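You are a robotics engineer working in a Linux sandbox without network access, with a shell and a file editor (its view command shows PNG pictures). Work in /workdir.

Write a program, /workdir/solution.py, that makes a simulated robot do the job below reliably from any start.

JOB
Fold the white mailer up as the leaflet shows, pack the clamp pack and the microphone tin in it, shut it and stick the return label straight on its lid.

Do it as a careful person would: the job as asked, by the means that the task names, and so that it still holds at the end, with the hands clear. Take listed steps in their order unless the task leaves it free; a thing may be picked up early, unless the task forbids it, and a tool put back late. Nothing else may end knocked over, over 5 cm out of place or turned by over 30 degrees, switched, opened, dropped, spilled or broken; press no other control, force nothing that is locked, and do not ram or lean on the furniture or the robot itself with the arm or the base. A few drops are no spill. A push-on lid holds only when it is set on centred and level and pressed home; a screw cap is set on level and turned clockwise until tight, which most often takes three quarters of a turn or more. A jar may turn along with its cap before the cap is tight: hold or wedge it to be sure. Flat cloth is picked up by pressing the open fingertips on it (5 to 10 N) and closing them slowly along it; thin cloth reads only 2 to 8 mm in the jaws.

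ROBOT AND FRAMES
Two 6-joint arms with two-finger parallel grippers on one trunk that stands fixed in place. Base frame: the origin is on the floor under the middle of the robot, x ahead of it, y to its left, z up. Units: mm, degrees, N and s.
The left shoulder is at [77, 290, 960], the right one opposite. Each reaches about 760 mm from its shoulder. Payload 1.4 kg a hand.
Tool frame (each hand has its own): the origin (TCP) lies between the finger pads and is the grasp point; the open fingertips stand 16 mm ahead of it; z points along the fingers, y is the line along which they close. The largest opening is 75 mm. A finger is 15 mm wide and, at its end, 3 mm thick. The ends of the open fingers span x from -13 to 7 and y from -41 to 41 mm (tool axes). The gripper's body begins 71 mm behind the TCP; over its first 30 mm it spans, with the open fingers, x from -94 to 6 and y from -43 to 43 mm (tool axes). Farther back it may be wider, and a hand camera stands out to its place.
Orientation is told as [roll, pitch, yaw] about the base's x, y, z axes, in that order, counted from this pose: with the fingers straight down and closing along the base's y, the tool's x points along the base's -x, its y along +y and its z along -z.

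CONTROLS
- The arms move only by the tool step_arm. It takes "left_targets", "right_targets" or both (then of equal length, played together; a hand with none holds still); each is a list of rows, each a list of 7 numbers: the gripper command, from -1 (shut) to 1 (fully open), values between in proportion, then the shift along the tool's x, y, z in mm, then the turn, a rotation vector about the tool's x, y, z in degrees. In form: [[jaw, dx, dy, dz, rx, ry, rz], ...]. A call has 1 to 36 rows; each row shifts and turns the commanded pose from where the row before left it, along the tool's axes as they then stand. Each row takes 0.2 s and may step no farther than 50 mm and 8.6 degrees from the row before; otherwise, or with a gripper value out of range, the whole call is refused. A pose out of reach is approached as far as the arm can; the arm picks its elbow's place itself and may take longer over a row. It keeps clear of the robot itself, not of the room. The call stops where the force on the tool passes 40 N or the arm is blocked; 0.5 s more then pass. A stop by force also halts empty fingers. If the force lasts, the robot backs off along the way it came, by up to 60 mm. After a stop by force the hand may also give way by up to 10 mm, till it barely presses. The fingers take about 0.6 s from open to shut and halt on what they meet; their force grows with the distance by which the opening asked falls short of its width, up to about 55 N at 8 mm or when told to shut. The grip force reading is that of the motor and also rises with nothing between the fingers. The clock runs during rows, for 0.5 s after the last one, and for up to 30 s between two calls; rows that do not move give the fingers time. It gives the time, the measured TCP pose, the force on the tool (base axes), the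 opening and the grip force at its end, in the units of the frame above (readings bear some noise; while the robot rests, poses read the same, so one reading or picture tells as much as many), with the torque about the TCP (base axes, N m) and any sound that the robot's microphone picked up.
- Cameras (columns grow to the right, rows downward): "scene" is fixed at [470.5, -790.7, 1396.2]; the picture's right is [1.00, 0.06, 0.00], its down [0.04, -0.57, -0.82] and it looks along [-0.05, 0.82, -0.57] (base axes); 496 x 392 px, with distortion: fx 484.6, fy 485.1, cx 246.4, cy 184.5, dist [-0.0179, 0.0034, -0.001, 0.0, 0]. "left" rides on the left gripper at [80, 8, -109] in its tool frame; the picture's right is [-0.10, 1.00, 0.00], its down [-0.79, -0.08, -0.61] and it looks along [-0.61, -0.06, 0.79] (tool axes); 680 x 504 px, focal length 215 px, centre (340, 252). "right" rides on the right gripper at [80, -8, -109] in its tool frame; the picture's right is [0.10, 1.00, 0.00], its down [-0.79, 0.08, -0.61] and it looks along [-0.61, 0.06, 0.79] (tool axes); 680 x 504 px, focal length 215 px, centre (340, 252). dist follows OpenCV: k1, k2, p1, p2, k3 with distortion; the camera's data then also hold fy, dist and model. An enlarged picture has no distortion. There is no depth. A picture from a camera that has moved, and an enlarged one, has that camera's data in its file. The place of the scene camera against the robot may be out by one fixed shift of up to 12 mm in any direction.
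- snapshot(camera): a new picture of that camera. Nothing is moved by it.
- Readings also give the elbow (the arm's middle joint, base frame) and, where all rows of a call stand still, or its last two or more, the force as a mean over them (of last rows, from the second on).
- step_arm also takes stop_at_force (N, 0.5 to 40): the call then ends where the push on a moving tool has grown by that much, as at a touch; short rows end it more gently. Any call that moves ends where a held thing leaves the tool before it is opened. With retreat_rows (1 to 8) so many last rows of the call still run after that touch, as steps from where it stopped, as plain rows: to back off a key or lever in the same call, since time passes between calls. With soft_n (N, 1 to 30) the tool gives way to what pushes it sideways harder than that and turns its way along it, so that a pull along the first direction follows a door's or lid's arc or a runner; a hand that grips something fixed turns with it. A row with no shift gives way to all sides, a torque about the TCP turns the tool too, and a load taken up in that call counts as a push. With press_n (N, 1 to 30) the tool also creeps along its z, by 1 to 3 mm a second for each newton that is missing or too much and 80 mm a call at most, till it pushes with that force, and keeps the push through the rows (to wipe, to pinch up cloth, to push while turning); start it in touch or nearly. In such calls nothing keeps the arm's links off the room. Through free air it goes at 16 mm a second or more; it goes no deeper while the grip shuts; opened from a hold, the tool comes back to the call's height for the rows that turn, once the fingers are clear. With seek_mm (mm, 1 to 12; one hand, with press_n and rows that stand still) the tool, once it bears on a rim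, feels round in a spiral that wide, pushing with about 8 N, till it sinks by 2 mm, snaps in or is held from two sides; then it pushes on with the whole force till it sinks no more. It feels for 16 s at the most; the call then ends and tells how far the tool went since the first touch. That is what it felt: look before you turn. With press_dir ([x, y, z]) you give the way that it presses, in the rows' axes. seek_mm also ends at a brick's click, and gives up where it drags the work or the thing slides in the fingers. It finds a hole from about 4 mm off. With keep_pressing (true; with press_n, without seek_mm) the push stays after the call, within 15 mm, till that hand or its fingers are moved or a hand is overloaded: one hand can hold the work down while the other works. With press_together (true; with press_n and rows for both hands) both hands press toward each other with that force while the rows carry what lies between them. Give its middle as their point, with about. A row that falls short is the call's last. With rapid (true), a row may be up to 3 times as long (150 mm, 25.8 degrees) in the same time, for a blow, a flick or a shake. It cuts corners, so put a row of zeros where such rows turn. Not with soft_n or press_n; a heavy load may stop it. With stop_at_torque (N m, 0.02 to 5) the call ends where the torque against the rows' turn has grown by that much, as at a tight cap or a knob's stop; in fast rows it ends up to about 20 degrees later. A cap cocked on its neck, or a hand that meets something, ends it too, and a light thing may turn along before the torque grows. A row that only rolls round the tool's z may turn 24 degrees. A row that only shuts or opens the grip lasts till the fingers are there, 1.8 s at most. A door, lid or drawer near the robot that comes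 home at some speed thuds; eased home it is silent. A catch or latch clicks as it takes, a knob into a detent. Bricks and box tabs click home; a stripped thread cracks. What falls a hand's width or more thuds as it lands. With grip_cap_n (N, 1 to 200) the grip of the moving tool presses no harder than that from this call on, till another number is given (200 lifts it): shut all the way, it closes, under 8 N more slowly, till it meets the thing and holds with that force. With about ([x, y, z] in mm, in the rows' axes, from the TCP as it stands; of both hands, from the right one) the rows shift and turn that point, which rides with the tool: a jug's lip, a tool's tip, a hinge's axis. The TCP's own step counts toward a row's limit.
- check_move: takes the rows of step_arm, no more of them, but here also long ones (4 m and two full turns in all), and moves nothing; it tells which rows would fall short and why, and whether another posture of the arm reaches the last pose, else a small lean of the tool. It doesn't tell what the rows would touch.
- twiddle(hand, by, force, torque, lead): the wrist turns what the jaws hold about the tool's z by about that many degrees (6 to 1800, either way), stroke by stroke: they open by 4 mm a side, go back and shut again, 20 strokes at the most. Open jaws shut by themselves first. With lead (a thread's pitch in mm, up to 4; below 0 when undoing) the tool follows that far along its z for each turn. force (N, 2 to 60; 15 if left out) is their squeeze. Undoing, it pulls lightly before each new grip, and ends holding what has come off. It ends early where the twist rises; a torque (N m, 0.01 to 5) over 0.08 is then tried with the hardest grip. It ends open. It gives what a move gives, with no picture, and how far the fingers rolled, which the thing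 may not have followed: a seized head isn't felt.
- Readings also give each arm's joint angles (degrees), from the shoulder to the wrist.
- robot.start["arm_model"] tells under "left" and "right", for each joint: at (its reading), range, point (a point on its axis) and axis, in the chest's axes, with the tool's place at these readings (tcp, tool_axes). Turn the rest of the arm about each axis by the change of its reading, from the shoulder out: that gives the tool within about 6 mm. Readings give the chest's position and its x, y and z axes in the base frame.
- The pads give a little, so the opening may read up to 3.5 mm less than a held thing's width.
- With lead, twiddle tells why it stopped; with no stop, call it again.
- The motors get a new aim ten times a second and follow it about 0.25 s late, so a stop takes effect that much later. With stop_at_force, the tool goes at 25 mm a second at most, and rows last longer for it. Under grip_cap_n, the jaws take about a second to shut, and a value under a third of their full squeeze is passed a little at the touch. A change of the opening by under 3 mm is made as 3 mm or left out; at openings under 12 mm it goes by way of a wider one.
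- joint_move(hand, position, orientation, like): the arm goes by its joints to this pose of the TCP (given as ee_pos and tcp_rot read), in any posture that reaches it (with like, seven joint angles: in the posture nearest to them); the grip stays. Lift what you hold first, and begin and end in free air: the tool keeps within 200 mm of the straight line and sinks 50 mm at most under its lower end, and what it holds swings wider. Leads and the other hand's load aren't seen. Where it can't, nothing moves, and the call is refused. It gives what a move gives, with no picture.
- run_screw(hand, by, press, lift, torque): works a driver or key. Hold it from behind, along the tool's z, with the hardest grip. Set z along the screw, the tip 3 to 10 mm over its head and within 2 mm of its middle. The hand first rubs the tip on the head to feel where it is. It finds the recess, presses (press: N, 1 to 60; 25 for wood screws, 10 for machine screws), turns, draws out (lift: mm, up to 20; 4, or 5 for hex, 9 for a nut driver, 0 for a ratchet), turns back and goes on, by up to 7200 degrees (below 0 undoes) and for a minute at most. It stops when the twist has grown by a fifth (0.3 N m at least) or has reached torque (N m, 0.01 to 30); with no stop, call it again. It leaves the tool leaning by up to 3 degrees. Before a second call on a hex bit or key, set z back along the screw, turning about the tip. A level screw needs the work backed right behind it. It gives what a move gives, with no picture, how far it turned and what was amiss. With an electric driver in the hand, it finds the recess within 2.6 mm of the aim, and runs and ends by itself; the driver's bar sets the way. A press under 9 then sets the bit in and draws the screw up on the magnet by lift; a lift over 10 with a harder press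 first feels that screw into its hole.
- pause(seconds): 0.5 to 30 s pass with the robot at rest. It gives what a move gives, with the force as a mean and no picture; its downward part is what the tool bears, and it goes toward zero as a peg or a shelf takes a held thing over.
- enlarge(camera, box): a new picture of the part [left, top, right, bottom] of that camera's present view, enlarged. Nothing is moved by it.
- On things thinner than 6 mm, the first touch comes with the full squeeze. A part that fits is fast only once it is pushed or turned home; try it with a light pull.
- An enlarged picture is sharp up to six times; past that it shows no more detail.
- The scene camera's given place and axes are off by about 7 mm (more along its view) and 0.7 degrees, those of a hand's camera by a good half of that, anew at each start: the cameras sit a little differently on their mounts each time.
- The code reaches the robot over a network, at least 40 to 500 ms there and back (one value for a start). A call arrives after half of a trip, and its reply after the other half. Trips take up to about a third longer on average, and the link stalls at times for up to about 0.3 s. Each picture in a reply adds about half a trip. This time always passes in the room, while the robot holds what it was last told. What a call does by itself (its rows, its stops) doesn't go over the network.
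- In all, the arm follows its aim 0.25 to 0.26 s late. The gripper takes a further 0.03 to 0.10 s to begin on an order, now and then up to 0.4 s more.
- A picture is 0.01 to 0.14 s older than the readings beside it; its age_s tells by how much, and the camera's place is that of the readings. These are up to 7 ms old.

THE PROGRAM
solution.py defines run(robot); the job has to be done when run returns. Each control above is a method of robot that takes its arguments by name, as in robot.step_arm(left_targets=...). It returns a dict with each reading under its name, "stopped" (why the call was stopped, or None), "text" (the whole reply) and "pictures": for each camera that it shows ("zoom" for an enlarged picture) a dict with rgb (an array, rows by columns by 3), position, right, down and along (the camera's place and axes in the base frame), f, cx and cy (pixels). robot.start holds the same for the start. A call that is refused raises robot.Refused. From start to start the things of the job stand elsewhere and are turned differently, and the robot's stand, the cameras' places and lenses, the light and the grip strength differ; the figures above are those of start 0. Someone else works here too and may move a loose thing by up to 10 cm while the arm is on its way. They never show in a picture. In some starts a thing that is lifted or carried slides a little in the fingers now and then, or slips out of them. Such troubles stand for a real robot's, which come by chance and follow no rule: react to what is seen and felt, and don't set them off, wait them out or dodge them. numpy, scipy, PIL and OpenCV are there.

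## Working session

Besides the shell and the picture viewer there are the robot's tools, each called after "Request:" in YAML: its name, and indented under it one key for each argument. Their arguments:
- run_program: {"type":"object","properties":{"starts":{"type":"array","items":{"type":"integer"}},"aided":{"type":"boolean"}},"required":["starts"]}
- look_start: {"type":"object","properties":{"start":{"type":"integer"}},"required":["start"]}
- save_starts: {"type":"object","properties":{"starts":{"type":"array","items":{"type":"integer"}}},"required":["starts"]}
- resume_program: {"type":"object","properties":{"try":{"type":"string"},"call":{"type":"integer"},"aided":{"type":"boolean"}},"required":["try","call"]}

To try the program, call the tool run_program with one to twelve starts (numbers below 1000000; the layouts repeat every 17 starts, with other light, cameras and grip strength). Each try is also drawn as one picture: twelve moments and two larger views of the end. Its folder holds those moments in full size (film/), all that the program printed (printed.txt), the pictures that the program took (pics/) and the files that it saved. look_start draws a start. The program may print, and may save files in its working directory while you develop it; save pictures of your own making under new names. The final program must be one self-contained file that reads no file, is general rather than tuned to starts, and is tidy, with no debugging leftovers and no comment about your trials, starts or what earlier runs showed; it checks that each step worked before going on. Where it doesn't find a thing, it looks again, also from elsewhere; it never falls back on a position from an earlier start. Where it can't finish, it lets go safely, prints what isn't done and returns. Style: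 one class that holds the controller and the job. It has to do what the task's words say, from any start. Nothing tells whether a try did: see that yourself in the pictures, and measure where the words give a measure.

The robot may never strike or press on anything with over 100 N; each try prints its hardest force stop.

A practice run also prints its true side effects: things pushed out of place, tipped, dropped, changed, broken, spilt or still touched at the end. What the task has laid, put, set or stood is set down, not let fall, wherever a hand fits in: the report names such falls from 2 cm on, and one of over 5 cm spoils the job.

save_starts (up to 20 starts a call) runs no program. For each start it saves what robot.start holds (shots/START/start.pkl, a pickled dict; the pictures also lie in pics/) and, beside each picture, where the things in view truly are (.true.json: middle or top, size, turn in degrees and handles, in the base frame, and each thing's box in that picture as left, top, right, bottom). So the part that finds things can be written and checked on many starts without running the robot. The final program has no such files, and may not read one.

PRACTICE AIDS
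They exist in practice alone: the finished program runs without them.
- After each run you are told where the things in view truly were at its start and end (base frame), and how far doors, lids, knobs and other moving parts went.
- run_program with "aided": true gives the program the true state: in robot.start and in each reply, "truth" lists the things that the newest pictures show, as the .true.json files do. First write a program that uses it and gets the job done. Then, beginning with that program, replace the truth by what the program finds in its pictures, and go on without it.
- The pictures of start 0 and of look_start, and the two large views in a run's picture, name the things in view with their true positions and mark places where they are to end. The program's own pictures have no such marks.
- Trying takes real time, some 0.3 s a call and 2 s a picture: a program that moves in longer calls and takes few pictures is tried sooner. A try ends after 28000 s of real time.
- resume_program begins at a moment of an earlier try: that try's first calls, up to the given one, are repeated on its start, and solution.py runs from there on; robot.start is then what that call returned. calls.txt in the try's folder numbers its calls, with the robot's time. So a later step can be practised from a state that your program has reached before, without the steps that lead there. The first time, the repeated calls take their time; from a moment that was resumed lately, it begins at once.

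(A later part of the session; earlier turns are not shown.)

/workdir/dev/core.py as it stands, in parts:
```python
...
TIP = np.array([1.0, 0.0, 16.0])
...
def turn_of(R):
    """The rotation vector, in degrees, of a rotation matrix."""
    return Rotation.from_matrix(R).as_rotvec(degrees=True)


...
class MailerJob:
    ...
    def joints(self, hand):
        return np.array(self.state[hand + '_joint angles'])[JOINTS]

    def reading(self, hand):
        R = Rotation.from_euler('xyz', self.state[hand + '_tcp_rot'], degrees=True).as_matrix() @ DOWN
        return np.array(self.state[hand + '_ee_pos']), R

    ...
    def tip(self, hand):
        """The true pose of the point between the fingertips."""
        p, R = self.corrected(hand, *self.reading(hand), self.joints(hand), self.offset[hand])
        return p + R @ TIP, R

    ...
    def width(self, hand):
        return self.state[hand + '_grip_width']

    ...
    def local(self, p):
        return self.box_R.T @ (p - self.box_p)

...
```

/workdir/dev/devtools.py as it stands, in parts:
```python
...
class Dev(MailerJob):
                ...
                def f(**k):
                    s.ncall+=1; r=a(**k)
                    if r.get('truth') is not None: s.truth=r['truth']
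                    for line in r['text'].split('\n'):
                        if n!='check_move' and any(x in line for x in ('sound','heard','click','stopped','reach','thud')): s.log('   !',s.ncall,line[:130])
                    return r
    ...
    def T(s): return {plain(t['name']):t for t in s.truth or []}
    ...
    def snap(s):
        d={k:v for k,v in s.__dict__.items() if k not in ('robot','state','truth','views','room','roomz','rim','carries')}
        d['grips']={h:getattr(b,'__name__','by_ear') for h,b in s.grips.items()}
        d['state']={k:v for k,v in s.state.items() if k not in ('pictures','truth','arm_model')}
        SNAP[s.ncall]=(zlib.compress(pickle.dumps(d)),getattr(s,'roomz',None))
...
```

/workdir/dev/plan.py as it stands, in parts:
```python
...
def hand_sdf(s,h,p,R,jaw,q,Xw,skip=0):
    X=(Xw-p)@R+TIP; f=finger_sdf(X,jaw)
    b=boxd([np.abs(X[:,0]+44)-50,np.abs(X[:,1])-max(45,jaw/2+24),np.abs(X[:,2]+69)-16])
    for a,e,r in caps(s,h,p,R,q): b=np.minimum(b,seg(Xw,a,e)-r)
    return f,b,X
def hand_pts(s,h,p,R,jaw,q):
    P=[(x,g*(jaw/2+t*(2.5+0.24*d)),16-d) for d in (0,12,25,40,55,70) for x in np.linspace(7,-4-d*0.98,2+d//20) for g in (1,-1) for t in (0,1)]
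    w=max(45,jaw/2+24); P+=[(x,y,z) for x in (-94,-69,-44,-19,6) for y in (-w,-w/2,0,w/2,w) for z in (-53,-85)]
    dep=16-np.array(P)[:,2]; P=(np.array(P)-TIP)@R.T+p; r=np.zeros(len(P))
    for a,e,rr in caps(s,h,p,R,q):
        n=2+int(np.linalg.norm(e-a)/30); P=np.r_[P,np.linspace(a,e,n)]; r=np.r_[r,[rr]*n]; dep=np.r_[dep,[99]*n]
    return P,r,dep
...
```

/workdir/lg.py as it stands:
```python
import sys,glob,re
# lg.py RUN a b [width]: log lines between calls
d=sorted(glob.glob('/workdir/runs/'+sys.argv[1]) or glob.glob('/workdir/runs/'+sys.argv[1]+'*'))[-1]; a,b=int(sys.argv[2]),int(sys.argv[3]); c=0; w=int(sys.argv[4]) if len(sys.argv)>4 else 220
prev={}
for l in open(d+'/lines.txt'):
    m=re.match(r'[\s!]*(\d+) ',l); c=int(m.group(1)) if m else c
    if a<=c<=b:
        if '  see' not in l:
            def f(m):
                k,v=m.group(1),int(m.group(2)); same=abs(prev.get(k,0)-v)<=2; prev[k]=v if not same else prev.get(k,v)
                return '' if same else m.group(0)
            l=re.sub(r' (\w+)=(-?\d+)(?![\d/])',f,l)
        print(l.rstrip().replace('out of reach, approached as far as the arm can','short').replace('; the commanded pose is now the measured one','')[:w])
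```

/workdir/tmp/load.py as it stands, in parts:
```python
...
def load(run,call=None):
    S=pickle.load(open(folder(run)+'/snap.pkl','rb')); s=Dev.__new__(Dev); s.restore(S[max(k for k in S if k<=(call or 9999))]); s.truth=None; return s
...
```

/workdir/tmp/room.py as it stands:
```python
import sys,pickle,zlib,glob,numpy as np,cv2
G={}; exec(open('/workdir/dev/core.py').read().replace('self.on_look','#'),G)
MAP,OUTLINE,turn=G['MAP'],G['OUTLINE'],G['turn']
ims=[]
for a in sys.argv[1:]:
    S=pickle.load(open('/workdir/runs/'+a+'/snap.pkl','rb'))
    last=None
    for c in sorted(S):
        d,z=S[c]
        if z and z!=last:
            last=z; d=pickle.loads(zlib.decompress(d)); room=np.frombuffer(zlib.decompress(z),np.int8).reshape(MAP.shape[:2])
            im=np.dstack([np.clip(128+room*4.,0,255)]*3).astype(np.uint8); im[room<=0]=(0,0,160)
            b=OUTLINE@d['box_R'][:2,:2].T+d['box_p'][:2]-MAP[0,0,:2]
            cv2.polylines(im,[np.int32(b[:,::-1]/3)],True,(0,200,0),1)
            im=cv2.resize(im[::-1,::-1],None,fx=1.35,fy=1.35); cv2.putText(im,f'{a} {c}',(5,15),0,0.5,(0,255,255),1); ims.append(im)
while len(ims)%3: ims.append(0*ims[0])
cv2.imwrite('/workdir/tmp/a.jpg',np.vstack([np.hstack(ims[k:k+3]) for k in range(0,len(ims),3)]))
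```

```bash
cd /workdir; python3 lg.py 082_start104 185 400 170 | grep -v -E "  see q0.[3-5]|flat"; echo; python3 lg.py 082_start106 236 280 170
```

```text
212 pinch 0.35 30N 9N R(-82,-52,-3) d(10,7,5) r(1,-2,0) F(-0,1,25) w70  |box 1,-1,1 y-0 t0
213 tilt 1N R(-65,-50,20) d(1,5,7) r(2,1,-2) F(-5,0,28) w58 F=50 |box 2,-2,1 y-0 t0
223 > front @396,7,3 F=21 |box 2,1,2 y-0 t0
235 sweep 138 4.0N lag 3 R(-23,-46,37) d(0,1,-3) r(0,0,0) F(-3,-1,4) w0 F=131 |box 3,2,1 y-0 t0
254 > front @397,8,3 F=96 LFe=-44 RFe=-44 |box 1,0,1 y1 t0
260 gripped R(-47,-45,35) d(-2,-3,-5) r(-1,0,0) F(-1,-1,2) w3 |box 4,0,2 y0 t0
263 carried R(-47,-45,36) d(-7,-15,-4) r(-2,2,-2) F(2,3,-1) w3 F=88 |box 4,5,4 y3 t2
274 sweep 180 1.4N lag 4 L(-45,47,20) d(-5,-3,3) r(-0,1,-0) F(6,-1,-0) w0 F=82 LFe=172 |box 3,1,2 y1 t0
275 sweep 180 2.0N lag 4 L(-45,46,20) d(-5,-2,3) r(-0,1,-0) F(4,-0,-0) w0 |box 3,1,2 y1 t0
281 > left front ear @378,3,3 F=89 LFe=96 |box 2,-1,2 y1 t0
285 pinched L(76,95,57) d(4,3,-1) r(2,-1,0) F(-2,-1,-0) w2 LBe=30 Ro=12 |box 2,-3,22 y1 t13
287 bent L(80,78,30) d(1,-3,-5) r(1,-0,-0) F(-7,6,2) w2 LBe=102 Ro=1 |box 5,3,3 y1 t1
294 > left back ear @381,8,4 |box 2,-1,3 y-0 t1
296 carried R(-53,-45,37) d(-4,-13,-3) r(-2,0,-1) F(4,2,1) w3 |box -1,1,3 y2 t1
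302 sweep 180 0.7N lag 4 L(76,49,10) d(4,-5,-4) r(-0,-1,0) F(-3,2,2) w0 LBe=169 |box 3,-1,3 y-0 t1
303 sweep 180 1.6N lag 3 L(76,48,9) d(4,-4,-3) r(-0,-1,0) F(0,1,2) w0 LBe=172 |box 3,-1,3 y-0 t1
308 > left back ear @372,-1,1 |box 2,-0,3 y-0 t1
320 gripped L(-53,50,33) d(1,-2,-3) r(0,0,-0) F(-1,2,1) w2 LBe=94 |box 2,2,2 y1 t0
329 sweep 180 1.2N lag 6 R(-43,-45,20) d(-6,1,4) r(-0,1,0) F(6,1,-1) w0 F=82 RFe=172 |box 3,2,2 y2 t0
330 sweep 180 2.0N lag 5 R(-44,-45,22) d(-5,1,1) r(-0,1,0) F(6,0,-1) w0 |box 3,2,2 y2 t0
336 > right front ear @374,-4,2 F=89 RFe=95 |box 1,3,2 y-0 t0
337 carried L(-53,52,32) d(0,1,0) r(0,-0,-0) F(2,-2,-1) w2 |box -1,2,2 y1 t0
343 pinched R(79,-92,60) d(1,-6,-4) r(-2,-0,-1) F(0,1,-1) w2 RBe=29 Lo=13 |box 2,7,22 y-0 t14
345 bent R(80,-75,30) d(1,0,-5) r(-1,-1,-0) F(-9,-7,2) w2 RBe=102 Lo=5 |box 2,-1,3 y-0 t1
352 > right back ear @385,36,1 |box 0,2,3 y-0 t1
356 sweep 180 1.7N lag 3 R(78,-45,9) d(2,1,-3) r(0,-0,-0) F(-2,-1,2) w0 RBe=172 |box 0,2,3 y-0 t1
357 sweep 180 2.4N lag 3 R(78,-45,9) d(2,1,-3) r(0,-0,-0) F(-2,-1,2) w0 |box 0,2,3 y-0 t1
362 > right back ear @385,36,1 |box 1,2,2 y-0 t1
363 carried L(-53,51,35) d(-2,2,-2) r(1,0,-0) F(1,1,1) w2 |box 2,4,3 y2 t1
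370 gripped R(86,-81,35) d(-4,0,-10) r(-0,1,-0) F(1,-1,2) w2 RBe=88 |box -0,-1,2 y1 t0
371 lifted R(45,-79,49) d(1,-1,-10) r(0,0,0) F(-5,-2,11) w2 B=60 RBe=91 |box 4,0,1 y2 t0
375 gripped R(68,-81,41) d(-1,-0,-5) r(0,1,-1) F(-4,-2,1) w2 B=24 RBe=88 |box 5,0,2 y2 t0
376 swung R(30,-79,34) d(-0,-1,-1) r(-0,-1,-0) F(2,1,3) w2 B=80 |box 5,0,2 y2 t0
382 > back @358,-9,2 |box 2,-1,1 y0 t0
383 carried R(25,-82,36) d(2,-1,-2) r(-0,-0,-1) F(-2,-2,2) w2 |box -4,-2,3 y4 t1
386 tilted R(34,-89,33) d(-4,0,1) r(1,0,-0) F(2,2,3) w2 B=64 RBe=68 |box 27,11,6 y-18 t3
387 under L(-16,183,27) d(-0,-2,-5) r(0,1,-0) F(-0,0,2) w0 |box 27,11,6 y-18 t3
388 down L(-19,176,29) d(3,-1,-1) r(1,-0,0) F(1,0,-2) w0 RBe=82 |box 9,8,1 y-7 t0
390 a L(-21,79,99) d(5,-2,-0) r(-0,-1,1) F(-2,2,1) w10 B=73 |box 8,8,1 y-6 t0
   poor fit 0.18
392   see q0.18 moved 10 err -2,5,0
393 b L(-23,64,60) d(14,3,1) r(0,-2,2) F(-2,1,1) w64 LFe=102 |box -2,5,1 y0 t0
394 d L(-37,82,26) d(28,-10,22) r(-2,-6,0) F(-0,-0,-1) w31 LFe=96 |box -2,5,1 y0 t0
395 f L(-12,68,24) d(3,4,-1) r(2,-0,0) F(-1,2,1) w34 |box -2,5,1 y0 t0
396 i L(-11,83,21) d(2,-2,2) r(-1,-0,0) F(2,-1,-1) w10 |box -2,5,1 y0 t0
397 j L(-30,89,9) d(21,-9,15) r(-2,-4,1) F(2,-3,2) w11 F=84 LFe=88 |box -2,5,1 y0 t0
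398 squeezed L(-27,88,12) d(18,-8,12) r(-1,-4,0) F(-2,1,-2) w2 |box -1,7,2 y-1 t1
399 open L(-15,84,19) d(6,-4,5) r(-0,-1,-0) F(0,-0,-2) w30 |box -1,7,1 y-1 t0

239   see q0.46 moved 1 err 2,-1,1
243   see q0.41 moved 2 err 3,0,1
245 gripped L(-50,45,35) d(-2,3,-5) r(1,1,0) F(0,-0,1) w3 F=89 LFe=97 RFe=-44 LBe=94 Ro=5 |box 4,0,2 y1 t0
254 sweep 180 0.0N lag -18 R(-71,-75,48) d(22,31,-25) r(5,-8,2) F(3,-12,13) w0 F=79 RFe=-34 |box 25,12,2 y6 t0
260   see q0.48 moved 15 err 1,1,1 RFe=-22/-22
260 > right front ear @392,-11,1 F=87 RFe=-22 |box 1,1,2 y1 t0
262 carried L(-55,45,35) d(-10,4,-2) r(0,2,-0) F(2,-2,-0) w3 |box 1,2,2 y1 t0
264   see q0.49 moved 3 err 2,-1,0
272 sweep 180 0.0N lag -14 R(-67,-72,49) d(18,28,-25) r(4,-7,2) F(1,-11,13) w0 F=78 RFe=-32 |box 27,12,2 y5 t0
278   see q0.48 moved 14 err 1,0,0 RFe=-25/-24
278 > right front ear @389,-5,2 F=87 RFe=-24 |box 1,0,2 y0 t0
```

```bash
cd /workdir; cat > hs.py <<'E'
import sys,glob,pickle,zlib,numpy as np
# hs.py RUN a b : tip, goal per move
G={}; exec(''.join(open('/workdir/dev/'+f).read() for f in ('core.py','see.py','fit.py','things.py','fold.py','job.py')),G); J=G['MailerJob']; turn_of=G['turn_of']
d=sorted(glob.glob('/workdir/runs/'+sys.argv[1]))[-1]; S=pickle.load(open(d+'/snap.pkl','rb')); f=lambda a:','.join('%.0f'%x for x in a); last={}
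for c in sorted(S):
    if int(sys.argv[2])<=c<=int(sys.argv[3]):
        s=J.__new__(J); s.__dict__.update(pickle.loads(zlib.decompress(S[c][0]))); o=''
        for h in ('left','right'):
            t=s.local(s.tip(h)[0]); x=f"{h[0].upper()}({f(t)}) d({f(s.local(s.goal[h][0])-t)}) F({f(s.box_R.T@np.array(s.state[h+'_ft_force']))}) w{s.width(h):.0f}"
            if h not in last or np.abs(last[h]-t).max()>2: o+=' '+x; last[h]=t
        if o: print(c,o,'@',f(s.box_p[:2]),'%.0f'%turn_of(s.box_R)[2])
E
python3 hs.py 082_start106 243 258; echo; python3 hs.py 081_start21 238 250; head -8 runs/082_start106/lines.txt | cut -c1-220; python3 show.py 082_start104 376-392,255-260 lrs 4
```

```text
243  L(-52,58,73) d(-1,3,-4) F(0,0,1) w40 R(-11,-208,137) d(1,1,-2) F(-1,1,0) w30 @ 377,-12 0
244  L(-50,45,35) d(-2,3,-5) F(0,0,1) w40 @ 377,-12 0
246  L(-55,45,34) d(-1,3,-4) F(2,-1,10) w3 @ 377,-12 0
248  R(-90,-92,22) d(-0,-3,-4) F(-0,0,2) w0 @ 377,-12 0
250  R(-56,-111,25) d(3,-5,-2) F(-4,1,-0) w0 @ 377,-12 0
251  L(-43,46,34) d(-12,2,-4) F(3,-1,5) w3 R(-54,-96,32) d(28,-6,-5) F(-7,-1,4) w0 @ 377,-12 0
252  L(-40,50,34) d(-15,-2,-4) F(2,2,7) w3 R(-60,-82,47) d(39,15,-19) F(-6,-11,11) w0 @ 377,-12 0
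253  R(-71,-76,49) d(34,28,-24) F(-5,-11,10) w0 @ 377,-12 0
255  R(-17,-86,80) d(5,4,6) F(-1,-1,-1) w0 @ 377,-12 0
256  L(-41,45,35) d(-10,3,-4) F(-2,1,5) w3 @ 377,-12 0
257  R(-11,-211,134) d(1,1,1) F(2,-0,0) w0 @ 377,-12 0

238  L(-52,57,74) d(-0,5,-5) F(0,-0,3) w40 R(-9,-207,135) d(-0,-1,-0) F(-2,1,0) w30 @ 377,-11 -0
239  L(-50,44,34) d(-2,3,-4) F(-0,1,0) w40 @ 377,-11 -0
241  L(-54,46,33) d(-1,2,-3) F(2,-4,6) w2 @ 377,-11 -0
242  R(-89,-93,20) d(-1,-2,-3) F(0,1,1) w0 @ 377,-11 -0
243  R(-47,-113,27) d(-6,-4,-3) F(-3,-1,1) w0 @ 377,-11 -0
244  R(-29,-102,28) d(3,-0,-1) F(-4,-0,2) w0 @ 377,-11 -0
245  R(-23,-71,28) d(2,4,-0) F(-2,-3,1) w0 @ 377,-11 -0
246  R(-39,-50,26) d(1,2,-1) F(-2,-1,1) w0 @ 377,-11 -0
247  R(-41,-45,20) d(-9,1,3) F(2,-1,0) w0 @ 377,-11 -0
249  R(-13,-80,85) d(2,-2,2) F(-0,1,-2) w0 @ 377,-11 -0
250  L(-50,46,33) d(-2,2,-3) F(-2,2,4) w2 @ 377,-11 -0
blank 0.74690413 [420. -48. 740.] -24.000000000000004
calibrated on 16 views to [1.8 1.8 1.9 2.4] [-1.3 -0.   0.   2.2  1.2 -0.9  6.8  1.4 -2.2 -0.2  0.1  0.1  2.1 -0.5 -0.3 -0.9  1.7  0.5  6.9 -0.2 -4.4 -0.2  0.2  0.1]
gauge 1.1 [3.3 8.5]
target [378.  -8. 740.] from [422.3 -47.5 740. ] -21.897344157885932
 64   see q0.44 moved 1 err 1,-0,-0 
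 65 steered L(-152,124,-1) d(-3,-4,2) r(-1,0,-0) F(5,-0,5) w0 R(48,-94,1) d(-2,14,-0) r(3,0,1) F(6,-1,4) w0  |box -41,16,2 y15 t0
 66 steered L(-168,125,-1) d(11,-10,2) r(-2,-2,-0) F(3,1,2) w0 R(38,-82,1) d(5,16,0) r(3,-1,0) F(-0,-6,7) w0  |box -57,23,2 y19 t0
blank 0.84919333 [369.  -3. 740.] -3.0000000000000004
/workdir/runs/082_start104 6
```

View /workdir/tmp/a.jpg

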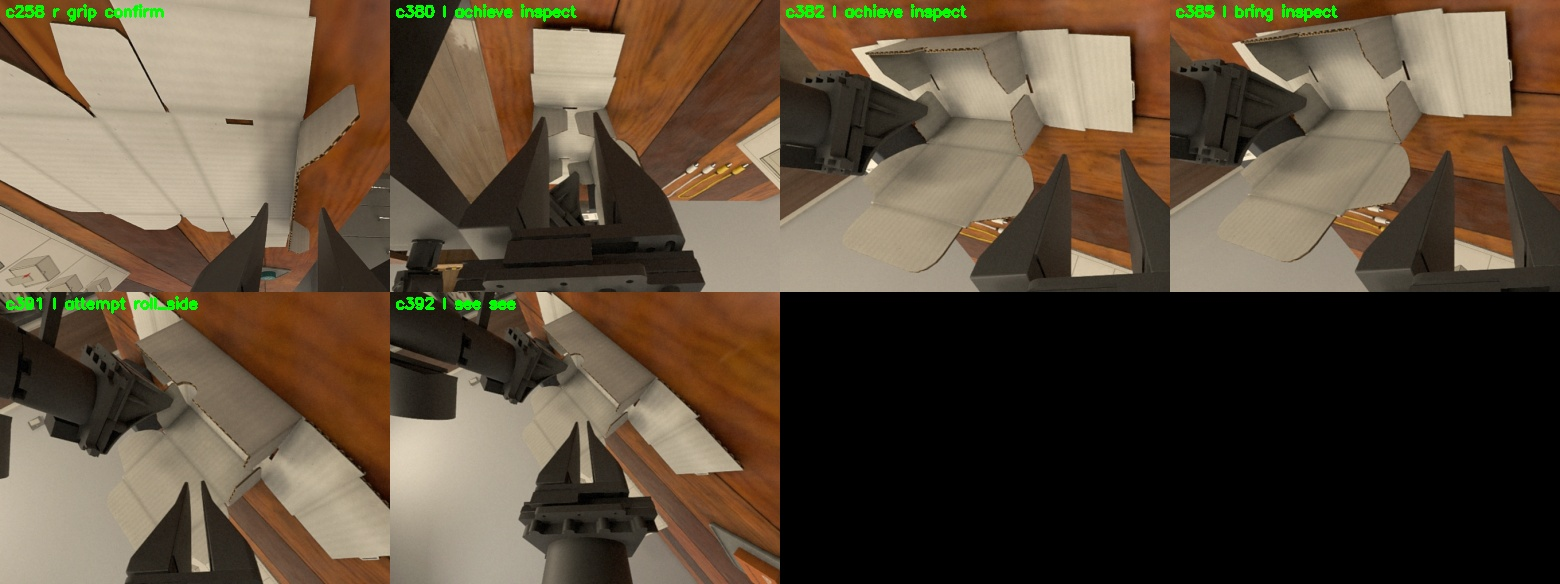

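```bash
cd /workdir; python3 hs.py 082_start104 380 390; python3 lg.py 082_start104 400 470 150 | grep -E "tilted|carried|>|swung"; python3 tmp/room.py 082_start104 082_start112 082_start118; echo; python3 lg.py 082_start112 50 130 170 | grep -E "steer|target|dodge|trouble"; python3 lg.py 082_start112 296 381 170
```

```text
381  L(-13,213,137) d(3,-3,-2) F(-2,1,-0) w30 R(30,-79,34) d(0,-1,-1) F(1,1,3) w2 @ 355,-10 1
382  R(25,-82,34) d(0,-1,-1) F(1,1,3) w2 @ 358,-9 2
383  L(-37,200,137) d(2,-3,-2) F(-2,-0,0) w30 R(25,-82,36) d(2,-1,-2) F(-2,-2,2) w2 @ 376,2 0
384  L(-13,213,136) d(3,-3,-1) F(-2,-0,-0) w30 @ 376,2 0
385  L(7,214,136) d(3,-3,-1) F(-3,-0,-0) w30 R(28,-83,36) d(2,-1,-2) F(-2,-1,2) w2 @ 368,1 3
386  R(34,-89,33) d(-4,0,1) F(2,2,3) w2 @ 368,1 3
387  L(-16,183,27) d(-0,-2,-5) F(-0,0,2) w0 @ 368,1 3
388  L(-19,176,29) d(3,-1,-1) F(1,0,-2) w0 R(30,-79,33) d(0,-2,0) F(-1,-2,6) w2 @ 368,1 3
389  L(-21,79,99) d(5,-2,-0) F(-1,1,1) w10 @ 368,1 3
390  R(27,-78,31) d(-1,-3,-1) F(-1,-0,7) w2 @ 368,1 3
407 > left outer @375,12,-3 |box 2,-0,1 y-0 t0
408 tilted R(32,-89,33) d(-2,0,1) r(1,1,0) F(1,1,2) w2 B=65 RBe=68 Ro=3 |box 26,11,6 y-18 t3
430 > left outer @382,23,-10 F=80 |box 3,-2,1 y1 t0
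434 carried R(30,-85,34) d(-10,-16,-13) r(-3,2,-0) F(-1,2,2) w2 B=69 |box 4,4,1 y-4 t0
437 tilted R(32,-90,33) d(-2,1,1) r(1,0,-0) F(1,2,1) w2 B=65 LFe=39 RBe=73 |box 19,7,8 y-13 t5
458 > left outer @389,15,-11 F=83 |box 3,-1,1 y-0 t0
462 carried R(30,-84,33) d(-13,-14,-14) r(-3,3,1) F(1,2,2) w2 B=70 |box 9,6,1 y-6 t0
465 tilted R(33,-89,34) d(-3,0,1) r(1,0,-0) F(2,2,2) w2 B=67 RBe=87 Ro=10 |box 1,-3,17 y0 t10

   dodge left 18
 78 steered L(68,22,4) d(-5,2,-3) r(1,1,0) F(-5,0,6) w0 R(238,-199,-1) d(2,2,2) r(0,-0,-0) F(-6,-3,3) w0  |box 140,-53,2 y11 t0
 79 steered L(68,22,3) d(-9,3,-2) r(1,1,0) F(2,-2,6) w0 R(241,-198,-1) d(2,2,2) r(0,0,-0) F(-6,-3,4) w0  |box 140,-53,2 y11 t0
target [369. -29. 740.] from [361.7   6.2 740. ] -5.011081099533532
 96 steered L(-68,95,-0) d(9,-5,1) r(-1,-2,-0) F(-3,5,4) w0 R(72,-161,-1) d(4,3,2) r(1,-0,-0) F(-5,-2,4) w0  |box 4,-28,2 y5 t0
 97 steered L(-68,95,-1) d(18,-10,2) r(-2,-3,-0) F(-4,5,4) w0 R(74,-160,-2) d(6,5,3) r(1,-1,-0) F(-6,-2,5) w0  |box 4,-28,2 y5 t0
target [369. -29. 740.] from [364.  -24.1 740. ] 0.7619348781190977
299   see q0.38 moved 3 err 4,-1,-1 RBe=50
299 > right back ear @371,-25,1 F=90 LFe=95 RFe=96 LBe=89 Lo=5 |box 4,-1,2 y-1 t0
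303 sweep 180 0.2N lag 7 R(80,-48,13) d(-0,4,-7) r(0,-0,-0) F(0,-1,2) w0 RBe=163 |box 4,-1,2 y-1 t0
304 sweep 180 2.0N lag 3 R(79,-48,9) d(1,4,-3) r(0,-0,-0) F(0,-1,2) w0 RBe=169 |box 4,-1,2 y-1 t0
309   see q0.41 moved 1 err 5,-1,-1 RBe=93
309 > right back ear @371,-24,2 |box 5,-1,2 y-1 t0
311 carried L(-49,46,37) d(-6,8,-3) r(1,1,-0) F(2,-2,1) w3 |box 5,-0,2 y-0 t1
313   see q0.46 moved 1 err 5,-1,-1
318 gripped R(80,-83,29) d(1,2,-4) r(-0,0,-1) F(-3,-3,0) w2 RBe=88 |box 4,-2,2 y-1 t0
   ! 319 right hand short: row 14 (row 14: the arm would meet the other arm; short by 4.0 mm and 4
   ! 320 stopped in row 1 (left hand): the arm was blocked (arm near the other arm)
320 trouble in raise_back: stopped in row 1 (left hand): the arm was blocked (arm near the other arm) L(-49,45,36) d(0,0,0) r(0,0,0) F(-0,0,-1) w3 R(50,-84,41) d(0,0,0) r
   ! 322 left hand short: row 2 (row 2: the arm would meet the other arm; short by 14.0 mm and 0.0
   poor fit -0.15
334   see q0.15 moved 38 err 6,0,-1 B=-2
334 > back @340,26,-13 LFe=92 |box 6,0,18 y-1 t18
338   see q0.29 moved 1 err 6,-1,0
340 gripped L(-46,51,34) d(-3,-3,-5) r(-0,1,-0) F(-0,0,1) w2 F=83 B=19 |box 7,-0,13 y0 t12
341 carried L(-46,51,35) d(0,-1,-1) r(-0,-1,0) F(2,-1,0) w2 F=78 |box 7,-1,13 y-0 t12
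   poor fit 0.19
344   see q0.19 moved 2 err 8,-2,-1
349 gripped R(80,-80,31) d(-1,-1,-4) r(-1,0,-0) F(0,-1,2) w2 F=83 |box 0,2,9 y-1 t7
   ! 350 right hand short: row 14 (row 14: the arm would meet the other arm; short by 5.0 mm and 4
351 lifted R(47,-77,44) d(-2,-3,-5) r(-1,1,-0) F(-5,-2,15) w2 B=76 |box 7,6,9 y0 t6
   ! 352 right hand short: row 3 (row 3: the arm would meet the other arm; short by 4.0 mm and 4.0
356 gripped R(51,-86,16) d(16,5,21) r(1,-4,-0) F(1,1,0) w2 B=30 |box 4,-3,10 y-1 t9
357 swung R(17,-82,14) d(13,1,19) r(-1,-5,-0) F(3,3,1) w2 F=91 B=80 |box -15,2,11 y-3 t3
363   see q0.25 moved 17 err 1,-2,-0 B=78/77
363 > back @332,-5,-5 B=77 RBe=83 |box 1,-2,2 y-0 t1
365 carried R(37,-86,7) d(9,-1,7) r(-0,-2,-1) F(-4,-2,7) w2 B=80 |box 5,2,2 y-4 t0
367   see q0.32 moved 2 err 4,2,-1
368 tilted R(8,-92,9) d(22,4,26) r(2,-6,-3) F(3,4,0) w2 B=77 RBe=93 Ro=13 |box -37,-15,20 y7 t13
369 under L(-12,183,30) d(-4,-1,-8) r(0,1,0) F(1,1,-1) w0 |box -37,-15,20 y7 t13
370 down L(-16,174,31) d(0,1,-3) r(1,-0,0) F(1,1,-2) w0 Ro=2 |box -40,-14,4 y7 t2
372 a L(-17,75,105) d(1,2,-7) r(1,1,1) F(0,1,2) w10 B=82 |box -40,-14,1 y7 t0
   poor fit -0.03
374   see q-0.03 moved 0 err -40,-14,7
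374 trouble in roll_side: the mailer does not look as it should L(-17,75,105) d(1,2,-7) r(1,1,1) F(0,1,2) w10 R(4,-89,7) d(23,8,23) r(2,-6,-1) F(1,0,9) w2 |box -40,-14,1 
   poor fit -0.10
381   see q-0.01 moved 0 err -40,-14,7 B=90/82 Lo=88 Lt=20 Li=15
381 STOPPED the mailer does not look as it should |box -40,-14,1 y7 t0
   dodge right 6
```

View /workdir/tmp/a.jpg

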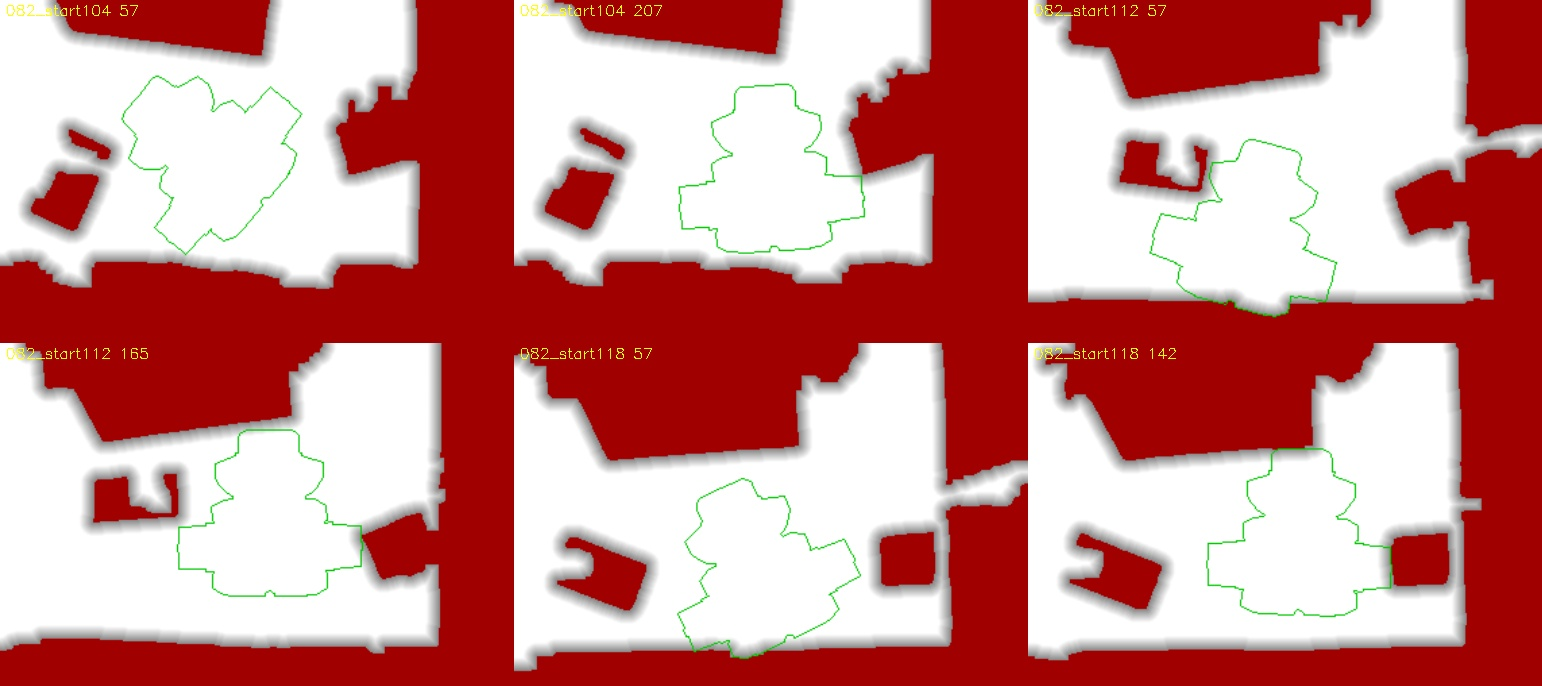

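```bash
cd /workdir; python3 lg.py 082_start118 50 150 170 | grep -E "steer|target|dodge|trouble|gauge"; python3 lg.py 082_start118 150 330 130 | grep -E ">|dodge|!|trouble|gripped"; python3 lg.py 082_start104 50 210 130 | grep -E "target|trouble"; sed -n 36,62p dev/plan.py; cat > tmp/arms.py <<'E'
import sys,glob,pickle,zlib,re
exec(open('/workdir/dev/plan.py').read())
for run,c in [('082_start112',319),('082_start112',350),('082_start112',352),('082_start118',322),('082_start118',323),('081_start17',325),('082_start102',295),('082_start102',296),('081_start17',287),('081_start21',286)]:
    H,arm=pickle.load(open('/workdir/runs/'+run+'/hist.pkl','rb'))
    calls=open('/workdir/runs/'+run+'/calls.txt').read().split('\n')
    e=min(H,key=lambda e:abs(e['call']-c)); st=e['state']; s.state={**s.state,**st}; s.arm=arm
    pose={h:s.reading(h) for h in ('left','right')}; q={h:s.joints(h) for h in pose}
    P,r,dep=hand_pts(s,'right',pose['right'][0]+pose['right'][1]@TIP,pose['right'][1],0,q['right'])
    f,b,_=hand_sdf(s,'left',pose['left'][0]+pose['left'][1]@TIP,pose['left'][1],0,q['left'],P); d=np.minimum(f,b)-r; k=d.argmin()
    print(run,c,e['call'],'min %.0f'%d.min(),'right pt in own tool',np.round((P[k]-pose['right'][0])@pose['right'][1]),'r',r[k],'in left tool',np.round((P[k]-pose['left'][0])@pose['left'][1]))
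E
python3 tmp/arms.py
```

```text
 71 steered L(157,33,1) d(-10,5,0) r(1,2,0) F(-3,4,2) w0 R(-70,-150,-0) d(7,-3,1) r(-1,-2,1) F(3,-1,3) w0 |box 48,-60,2 y-25 t0
 73 steered L(156,32,1) d(-20,10,-0) r(2,3,-0) F(4,-1,3) w0 R(-70,-151,-0) d(15,-5,1) r(-1,-2,0) F(-1,-0,5) w0 |box 48,-60,2 y-25 t0
target [321. -29. 740.] from [322.5 -30.  740. ] -1.1432905168683696
gauge 0.8 [-9.7  3.6]
165 > front @325,-31,-1 F=22 |box 3,0,1 y-0 t0
   dodge right 12
205 > front @325,-30,-1 F=95 LFe=-43 RFe=-43 |box 3,-0,1 y-0 t0
211 gripped R(-47,-48,36) d(-2,0,-6) r(-0,0,0) F(-0,0,3) w3 |box 4,-1,2 y-0 t0
232 > left front ear @324,-11,-1 F=90 LFe=97 |box 2,1,2 y0 t0
245 > left back ear @327,-7,-1 |box 3,-0,2 y0 t0
254 > left back ear @326,-8,-2 |box 4,2,2 y0 t0
266 gripped L(-50,47,34) d(-2,0,-4) r(0,0,0) F(-0,1,2) w2 LBe=91 |box 4,1,2 y0 t0
284 > right front ear @329,-5,-1 F=90 RFe=97 |box 3,-1,2 y-1 t0
297 > right back ear @330,-9,-0 |box 3,-1,3 y0 t1
311 > right back ear @319,-9,1 |box 3,-1,3 y-0 t1
316 gripped R(83,-83,31) d(-2,3,-7) r(-0,1,-0) F(-1,-1,1) w2 RBe=88 |box 4,-4,3 y-0 t1
   dodge right 12
   ! 323 right hand short: row 1 (row 1: the arm would meet the other arm; short by 7.0 mm and 3.0
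323 trouble in raise_back: right hand short: row 1 (row 1: the arm would meet the other arm; short by 7.0 mm and 3.0 degrees) L(-4
   ! 324 left hand short: row 1 (row 1: the arm would meet the other arm; short by 18.0 mm and 4.0
   ! 325 left hand short: row 1 (row 1: the arm would meet the other arm; short by 15.0 mm and 0.0
   ! 328 right hand short: row 1 (row 1: the arm would meet the other arm; short by 9.0 mm and 0.0
target [375.  -5. 740.] from [380.3   1.5 740. ] 7.707218515349919
target [375.  -5. 740.] from [380.5   1.5 740. ] 7.569646392315587
target [375.  -5. 740.] from [379.6   1.7 740. ] 7.452415543821842
target [375.  -5. 740.] from [379.2   1.4 740. ] 7.546133239913931
def seg(X,a,b):
    a=np.array(a,float); d=np.array(b,float)-a; t=np.clip((X-a)@d/(d@d+1e-9),0,1); return np.linalg.norm(X-a-t[:,None]*d,axis=1)
def boxd(q): q=np.array(q); return np.linalg.norm(np.maximum(q,0),axis=0)+np.minimum(q.max(0),0)
def finger_sdf(X,jaw):
    x,y,d=X[:,0],np.abs(X[:,1])-jaw/2,16-X[:,2]
    return boxd([np.maximum(-d,d-72),np.maximum(x-7,(-4-d*0.98-x)*0.714),np.maximum(-y,(y-2.5-0.24*d)*0.97)])
def caps(s,h,p,R,q):
    W=lambda *x:p+R@(A(*x)-TIP); g=SIDE[h]
    c=[(W(-44,0,-90),W(-44,0,-160),30),(W(-16,0,-122),W(70,8*g,-122),12),(W(80,8*g-10,-114),W(80,8*g+10,-114),20)]
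    if q is not None:
        _,_,P,ax=s.chain(h,q); m=W(-44,0,-166)
        c+=[(m,P[3],34),(m,m+(P[4]-m)*1.9,32),(P[3]-ax[3]*20,P[3]+ax[3]*20,36),(P[3],P[2],40),(P[2],P[1],45)]
    return c
def hand_sdf(s,h,p,R,jaw,q,Xw,skip=0):
    X=(Xw-p)@R+TIP; f=finger_sdf(X,jaw)
    b=boxd([np.abs(X[:,0]+44)-50,np.abs(X[:,1])-max(45,jaw/2+24),np.abs(X[:,2]+69)-16])
    for a,e,r in caps(s,h,p,R,q): b=np.minimum(b,seg(Xw,a,e)-r)
    return f,b,X
def hand_pts(s,h,p,R,jaw,q):
    P=[(x,g*(jaw/2+t*(2.5+0.24*d)),16-d) for d in (0,12,25,40,55,70) for x in np.linspace(7,-4-d*0.98,2+d//20) for g in (1,-1) for t in (0,1)]
    w=max(45,jaw/2+24); P+=[(x,y,z) for x in (-94,-69,-44,-19,6) for y in (-w,-w/2,0,w/2,w) for z in (-53,-85)]
    dep=16-np.array(P)[:,2]; P=(np.array(P)-TIP)@R.T+p; r=np.zeros(len(P))
    for a,e,rr in caps(s,h,p,R,q):
        n=2+int(np.linalg.norm(e-a)/30); P=np.r_[P,np.linspace(a,e,n)]; r=np.r_[r,[rr]*n]; dep=np.r_[dep,[99]*n]
    return P,r,dep
class Rb: start=pickle.load(open('/workdir/shots/0/start.pkl','rb'))
s=MailerJob(Rb); s.box_p=A(365,0,740); s.box_R=np.eye(3)
082_start112 319 318 min 65 right pt in own tool [  80.    2. -114.] r 20.0 in left tool [-177.   65.  -48.]
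082_start112 350 349 min 65 right pt in own tool [  80.    2. -114.] r 20.0 in left tool [-183.   56.  -56.]
082_start112 352 351 min 18 right pt in own tool [-111.   34. -167.] r 32.0 in left tool [-163.    3. -154.]
082_start118 322 322 min -8 right pt in own tool [-105.   42. -166.] r 32.0 in left tool [-143.   77. -143.]
082_start118 323 323 min -9 right pt in own tool [-107.   42. -166.] r 32.0 in left tool [-143.   76. -144.]
081_start17 325 325 min 4 right pt in own tool [-109.   35. -166.] r 32.0 in left tool [ -85. -119. -127.]
082_start102 295 295 min 20 right pt in own tool [-106.   41. -167.] r 32.0 in left tool [-166.   10. -138.]
082_start102 296 296 min 37 right pt in own tool [  6.  45. -85.] r 0.0 in left tool [-112.   76.  -46.]
081_start17 287 287 min 21 right pt in own tool [-107.   41. -166.] r 32.0 in left tool [-169.   14. -140.]
081_start21 286 286 min 15 right pt in own tool [-110.   36. -166.] r 32.0 in left tool [-164.   38. -123.]
```

```bash
cd /workdir; python3 lg.py 082_start104 50 210 150 | grep -E "target|steered|blank"; grep -h -E "^target|steered" runs/08[012]_start*/lines.txt | grep target | awk '{print}' | cut -c1-90 | head -40
```

```text
 66 steered L(48,58,-0) d(-9,-13,1) r(-3,1,-1) F(6,1,6) w0 R(-230,-41,1) d(-3,7,-0) r(2,0,0) F(5,-2,4) w0  |box -83,3,2 y-44 t0
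 67 steered L(45,60,-0) d(-16,-27,1) r(-5,2,-0) F(6,8,6) w0 R(-233,-39,1) d(-4,11,0) r(2,0,0) F(4,-3,4) w0  |box -85,4,2 y-43 t0
blank 0.7858107 [378.   0. 740.] 6.000000000000002
target [375.  -5. 740.] from [380.3   1.5 740. ] 7.707218515349919
 84 steered L(66,130,-0) d(0,-16,1) r(-2,-0,-1) F(-2,7,5) w0 R(-76,-136,1) d(-3,8,0) r(1,0,0) F(6,1,5) w0 |box 2,1,1 y-0 t0
 85 steered L(66,130,-0) d(1,-31,1) r(-5,-0,-1) F(-1,10,5) w0 R(-84,-133,1) d(2,13,0) r(3,-0,0) F(3,-0,5) w0  |box 1,0,1 y-0 t0
blank 0.79865676 [381.   0. 740.] 6.000000000000002
target [375.  -5. 740.] from [380.5   1.5 740. ] 7.569646392315587
102 steered L(67,131,-0) d(-0,-16,1) r(-2,0,-1) F(-3,7,3) w0 R(-77,-136,1) d(-2,8,0) r(2,0,0) F(3,2,4) w0  |box 2,0,1 y-0 t0
103 steered L(67,130,-0) d(-1,-31,1) r(-5,-0,-1) F(-5,11,6) w0 R(-83,-133,0) d(2,12,1) r(3,-0,0) F(2,-1,4) w0  |box 2,0,2 y-0 t0
blank 0.793602 [378.   0. 740.] 6.000000000000002
target [375.  -5. 740.] from [379.6   1.7 740. ] 7.452415543821842
120 steered L(66,130,-0) d(1,-16,1) r(-2,-1,-1) F(-1,7,4) w0 R(-73,-134,1) d(-6,5,0) r(1,1,0) F(5,1,4) w0  |box 1,0,1 y-0 t0
121 steered L(66,130,0) d(1,-30,1) r(-5,-1,-0) F(-2,10,5) w0 R(-75,-132,1) d(-9,9,0) r(2,2,0) F(6,-0,4) w0  |box 1,0,2 y-0 t0
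blank 0.7971294 [378.   0. 740.] 6.000000000000002
target [375.  -5. 740.] from [379.2   1.4 740. ] 7.546133239913931
138 steered L(61,131,-0) d(6,-16,1) r(-2,-2,-1) F(-1,6,5) w0 R(-70,-133,1) d(-8,5,0) r(1,1,0) F(6,1,5) w0 |box 1,1,2 y-0 t0
139 steered L(61,131,-0) d(13,-31,1) r(-5,-3,-1) F(-4,10,6) w0 R(-75,-132,1) d(-10,9,0) r(2,2,-0) F(5,0,3) w0  |box 1,1,2 y-0 t0
blank 0.8034699 [369.  -3. 740.] 3.0000000000000004
blank 0.806813 [369.  -3. 740.] 3.0000000000000004
target [378.  -8. 740.] 15.0 from [384.2   2.1 740. ] -41.19443755487171
target [378.  -8. 740.] 15.0 from [376.8  -7.6 740. ] 0.8055624451282882
target [375. -29. 740.] 12.0 from [248.7  95.7 740. ] -15.367013146047322
target [375. -29. 740.] 12.0 from [375.  -23.1 740. ] -0.3670131460473271
target [354.  -8. 740.] 15.0 from [368.5 -56.  740. ] -40.61531978199927
target [354.  -8. 740.] 15.0 from [352.9  -6.5 740. ] 0.3846802180007387
target [378.  -8. 740.] 15.0 from [483.1 -80.1 740. ] -2.606053158131372
target [378.  -8. 740.] 15.0 from [371.5  -3.9 740. ] -0.6060531581313741
target [378.  -8. 740.] from [429.9 -12.2 740. ] -31.836241823729434
target [378.  -8. 740.] from [380.8 -10.3 740. ] 1.6956742024075713
target [378.  -8. 740.] from [422.5 -48.1 740. ] -21.836066007319193
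target [378.  -8. 740.] from [373.3  -6.4 740. ] -1.4599948953602144
target [342. -53. 740.] from [261.5   5.6 740. ] 24.378090399379424
target [342. -53. 740.] from [288.7  31.1 740. ] 16.144194508961508
target [342. -53. 740.] from [323.9 -32.5 740. ] -2.497947413342175
target [342. -53. 740.] from [324.  -31.4 740. ] -2.798241784817591
target [342. -53. 740.] from [326.3 -32.3 740. ] -2.6755421641552317
target [378.  -8. 740.] from [430.  -12.2 740. ] -31.90266045603986
target [378.  -8. 740.] from [382.1  -9.4 740. ] 0.23600318932748396
target [375.  -5. 740.] from [442.6  66.3 740. ] 50.339832971140474
target [375.  -5. 740.] from [380.3   1.5 740. ] 7.707218515349919
target [375.  -5. 740.] from [380.5   1.5 740. ] 7.569646392315587
target [375.  -5. 740.] from [379.6   1.7 740. ] 7.452415543821842
target [375.  -5. 740.] from [379.2   1.4 740. ] 7.546133239913931
target [378.  -8. 740.] from [422.3 -47.5 740. ] -21.897344157885932
target [378.  -8. 740.] from [371.1  -1.6 740. ] -3.1164688403731704
target [369. -29. 740.] from [248.7  95.5 740. ] -15.354333412973263
target [369. -29. 740.] from [361.7   6.2 740. ] -5.011081099533532
target [369. -29. 740.] from [364.  -24.1 740. ] 0.7619348781190977
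target [321. -29. 740.] from [261.5   5.8 740. ] 24.381058954750003
target [321. -29. 740.] from [322.5 -30.  740. ] -1.1432905168683696
```

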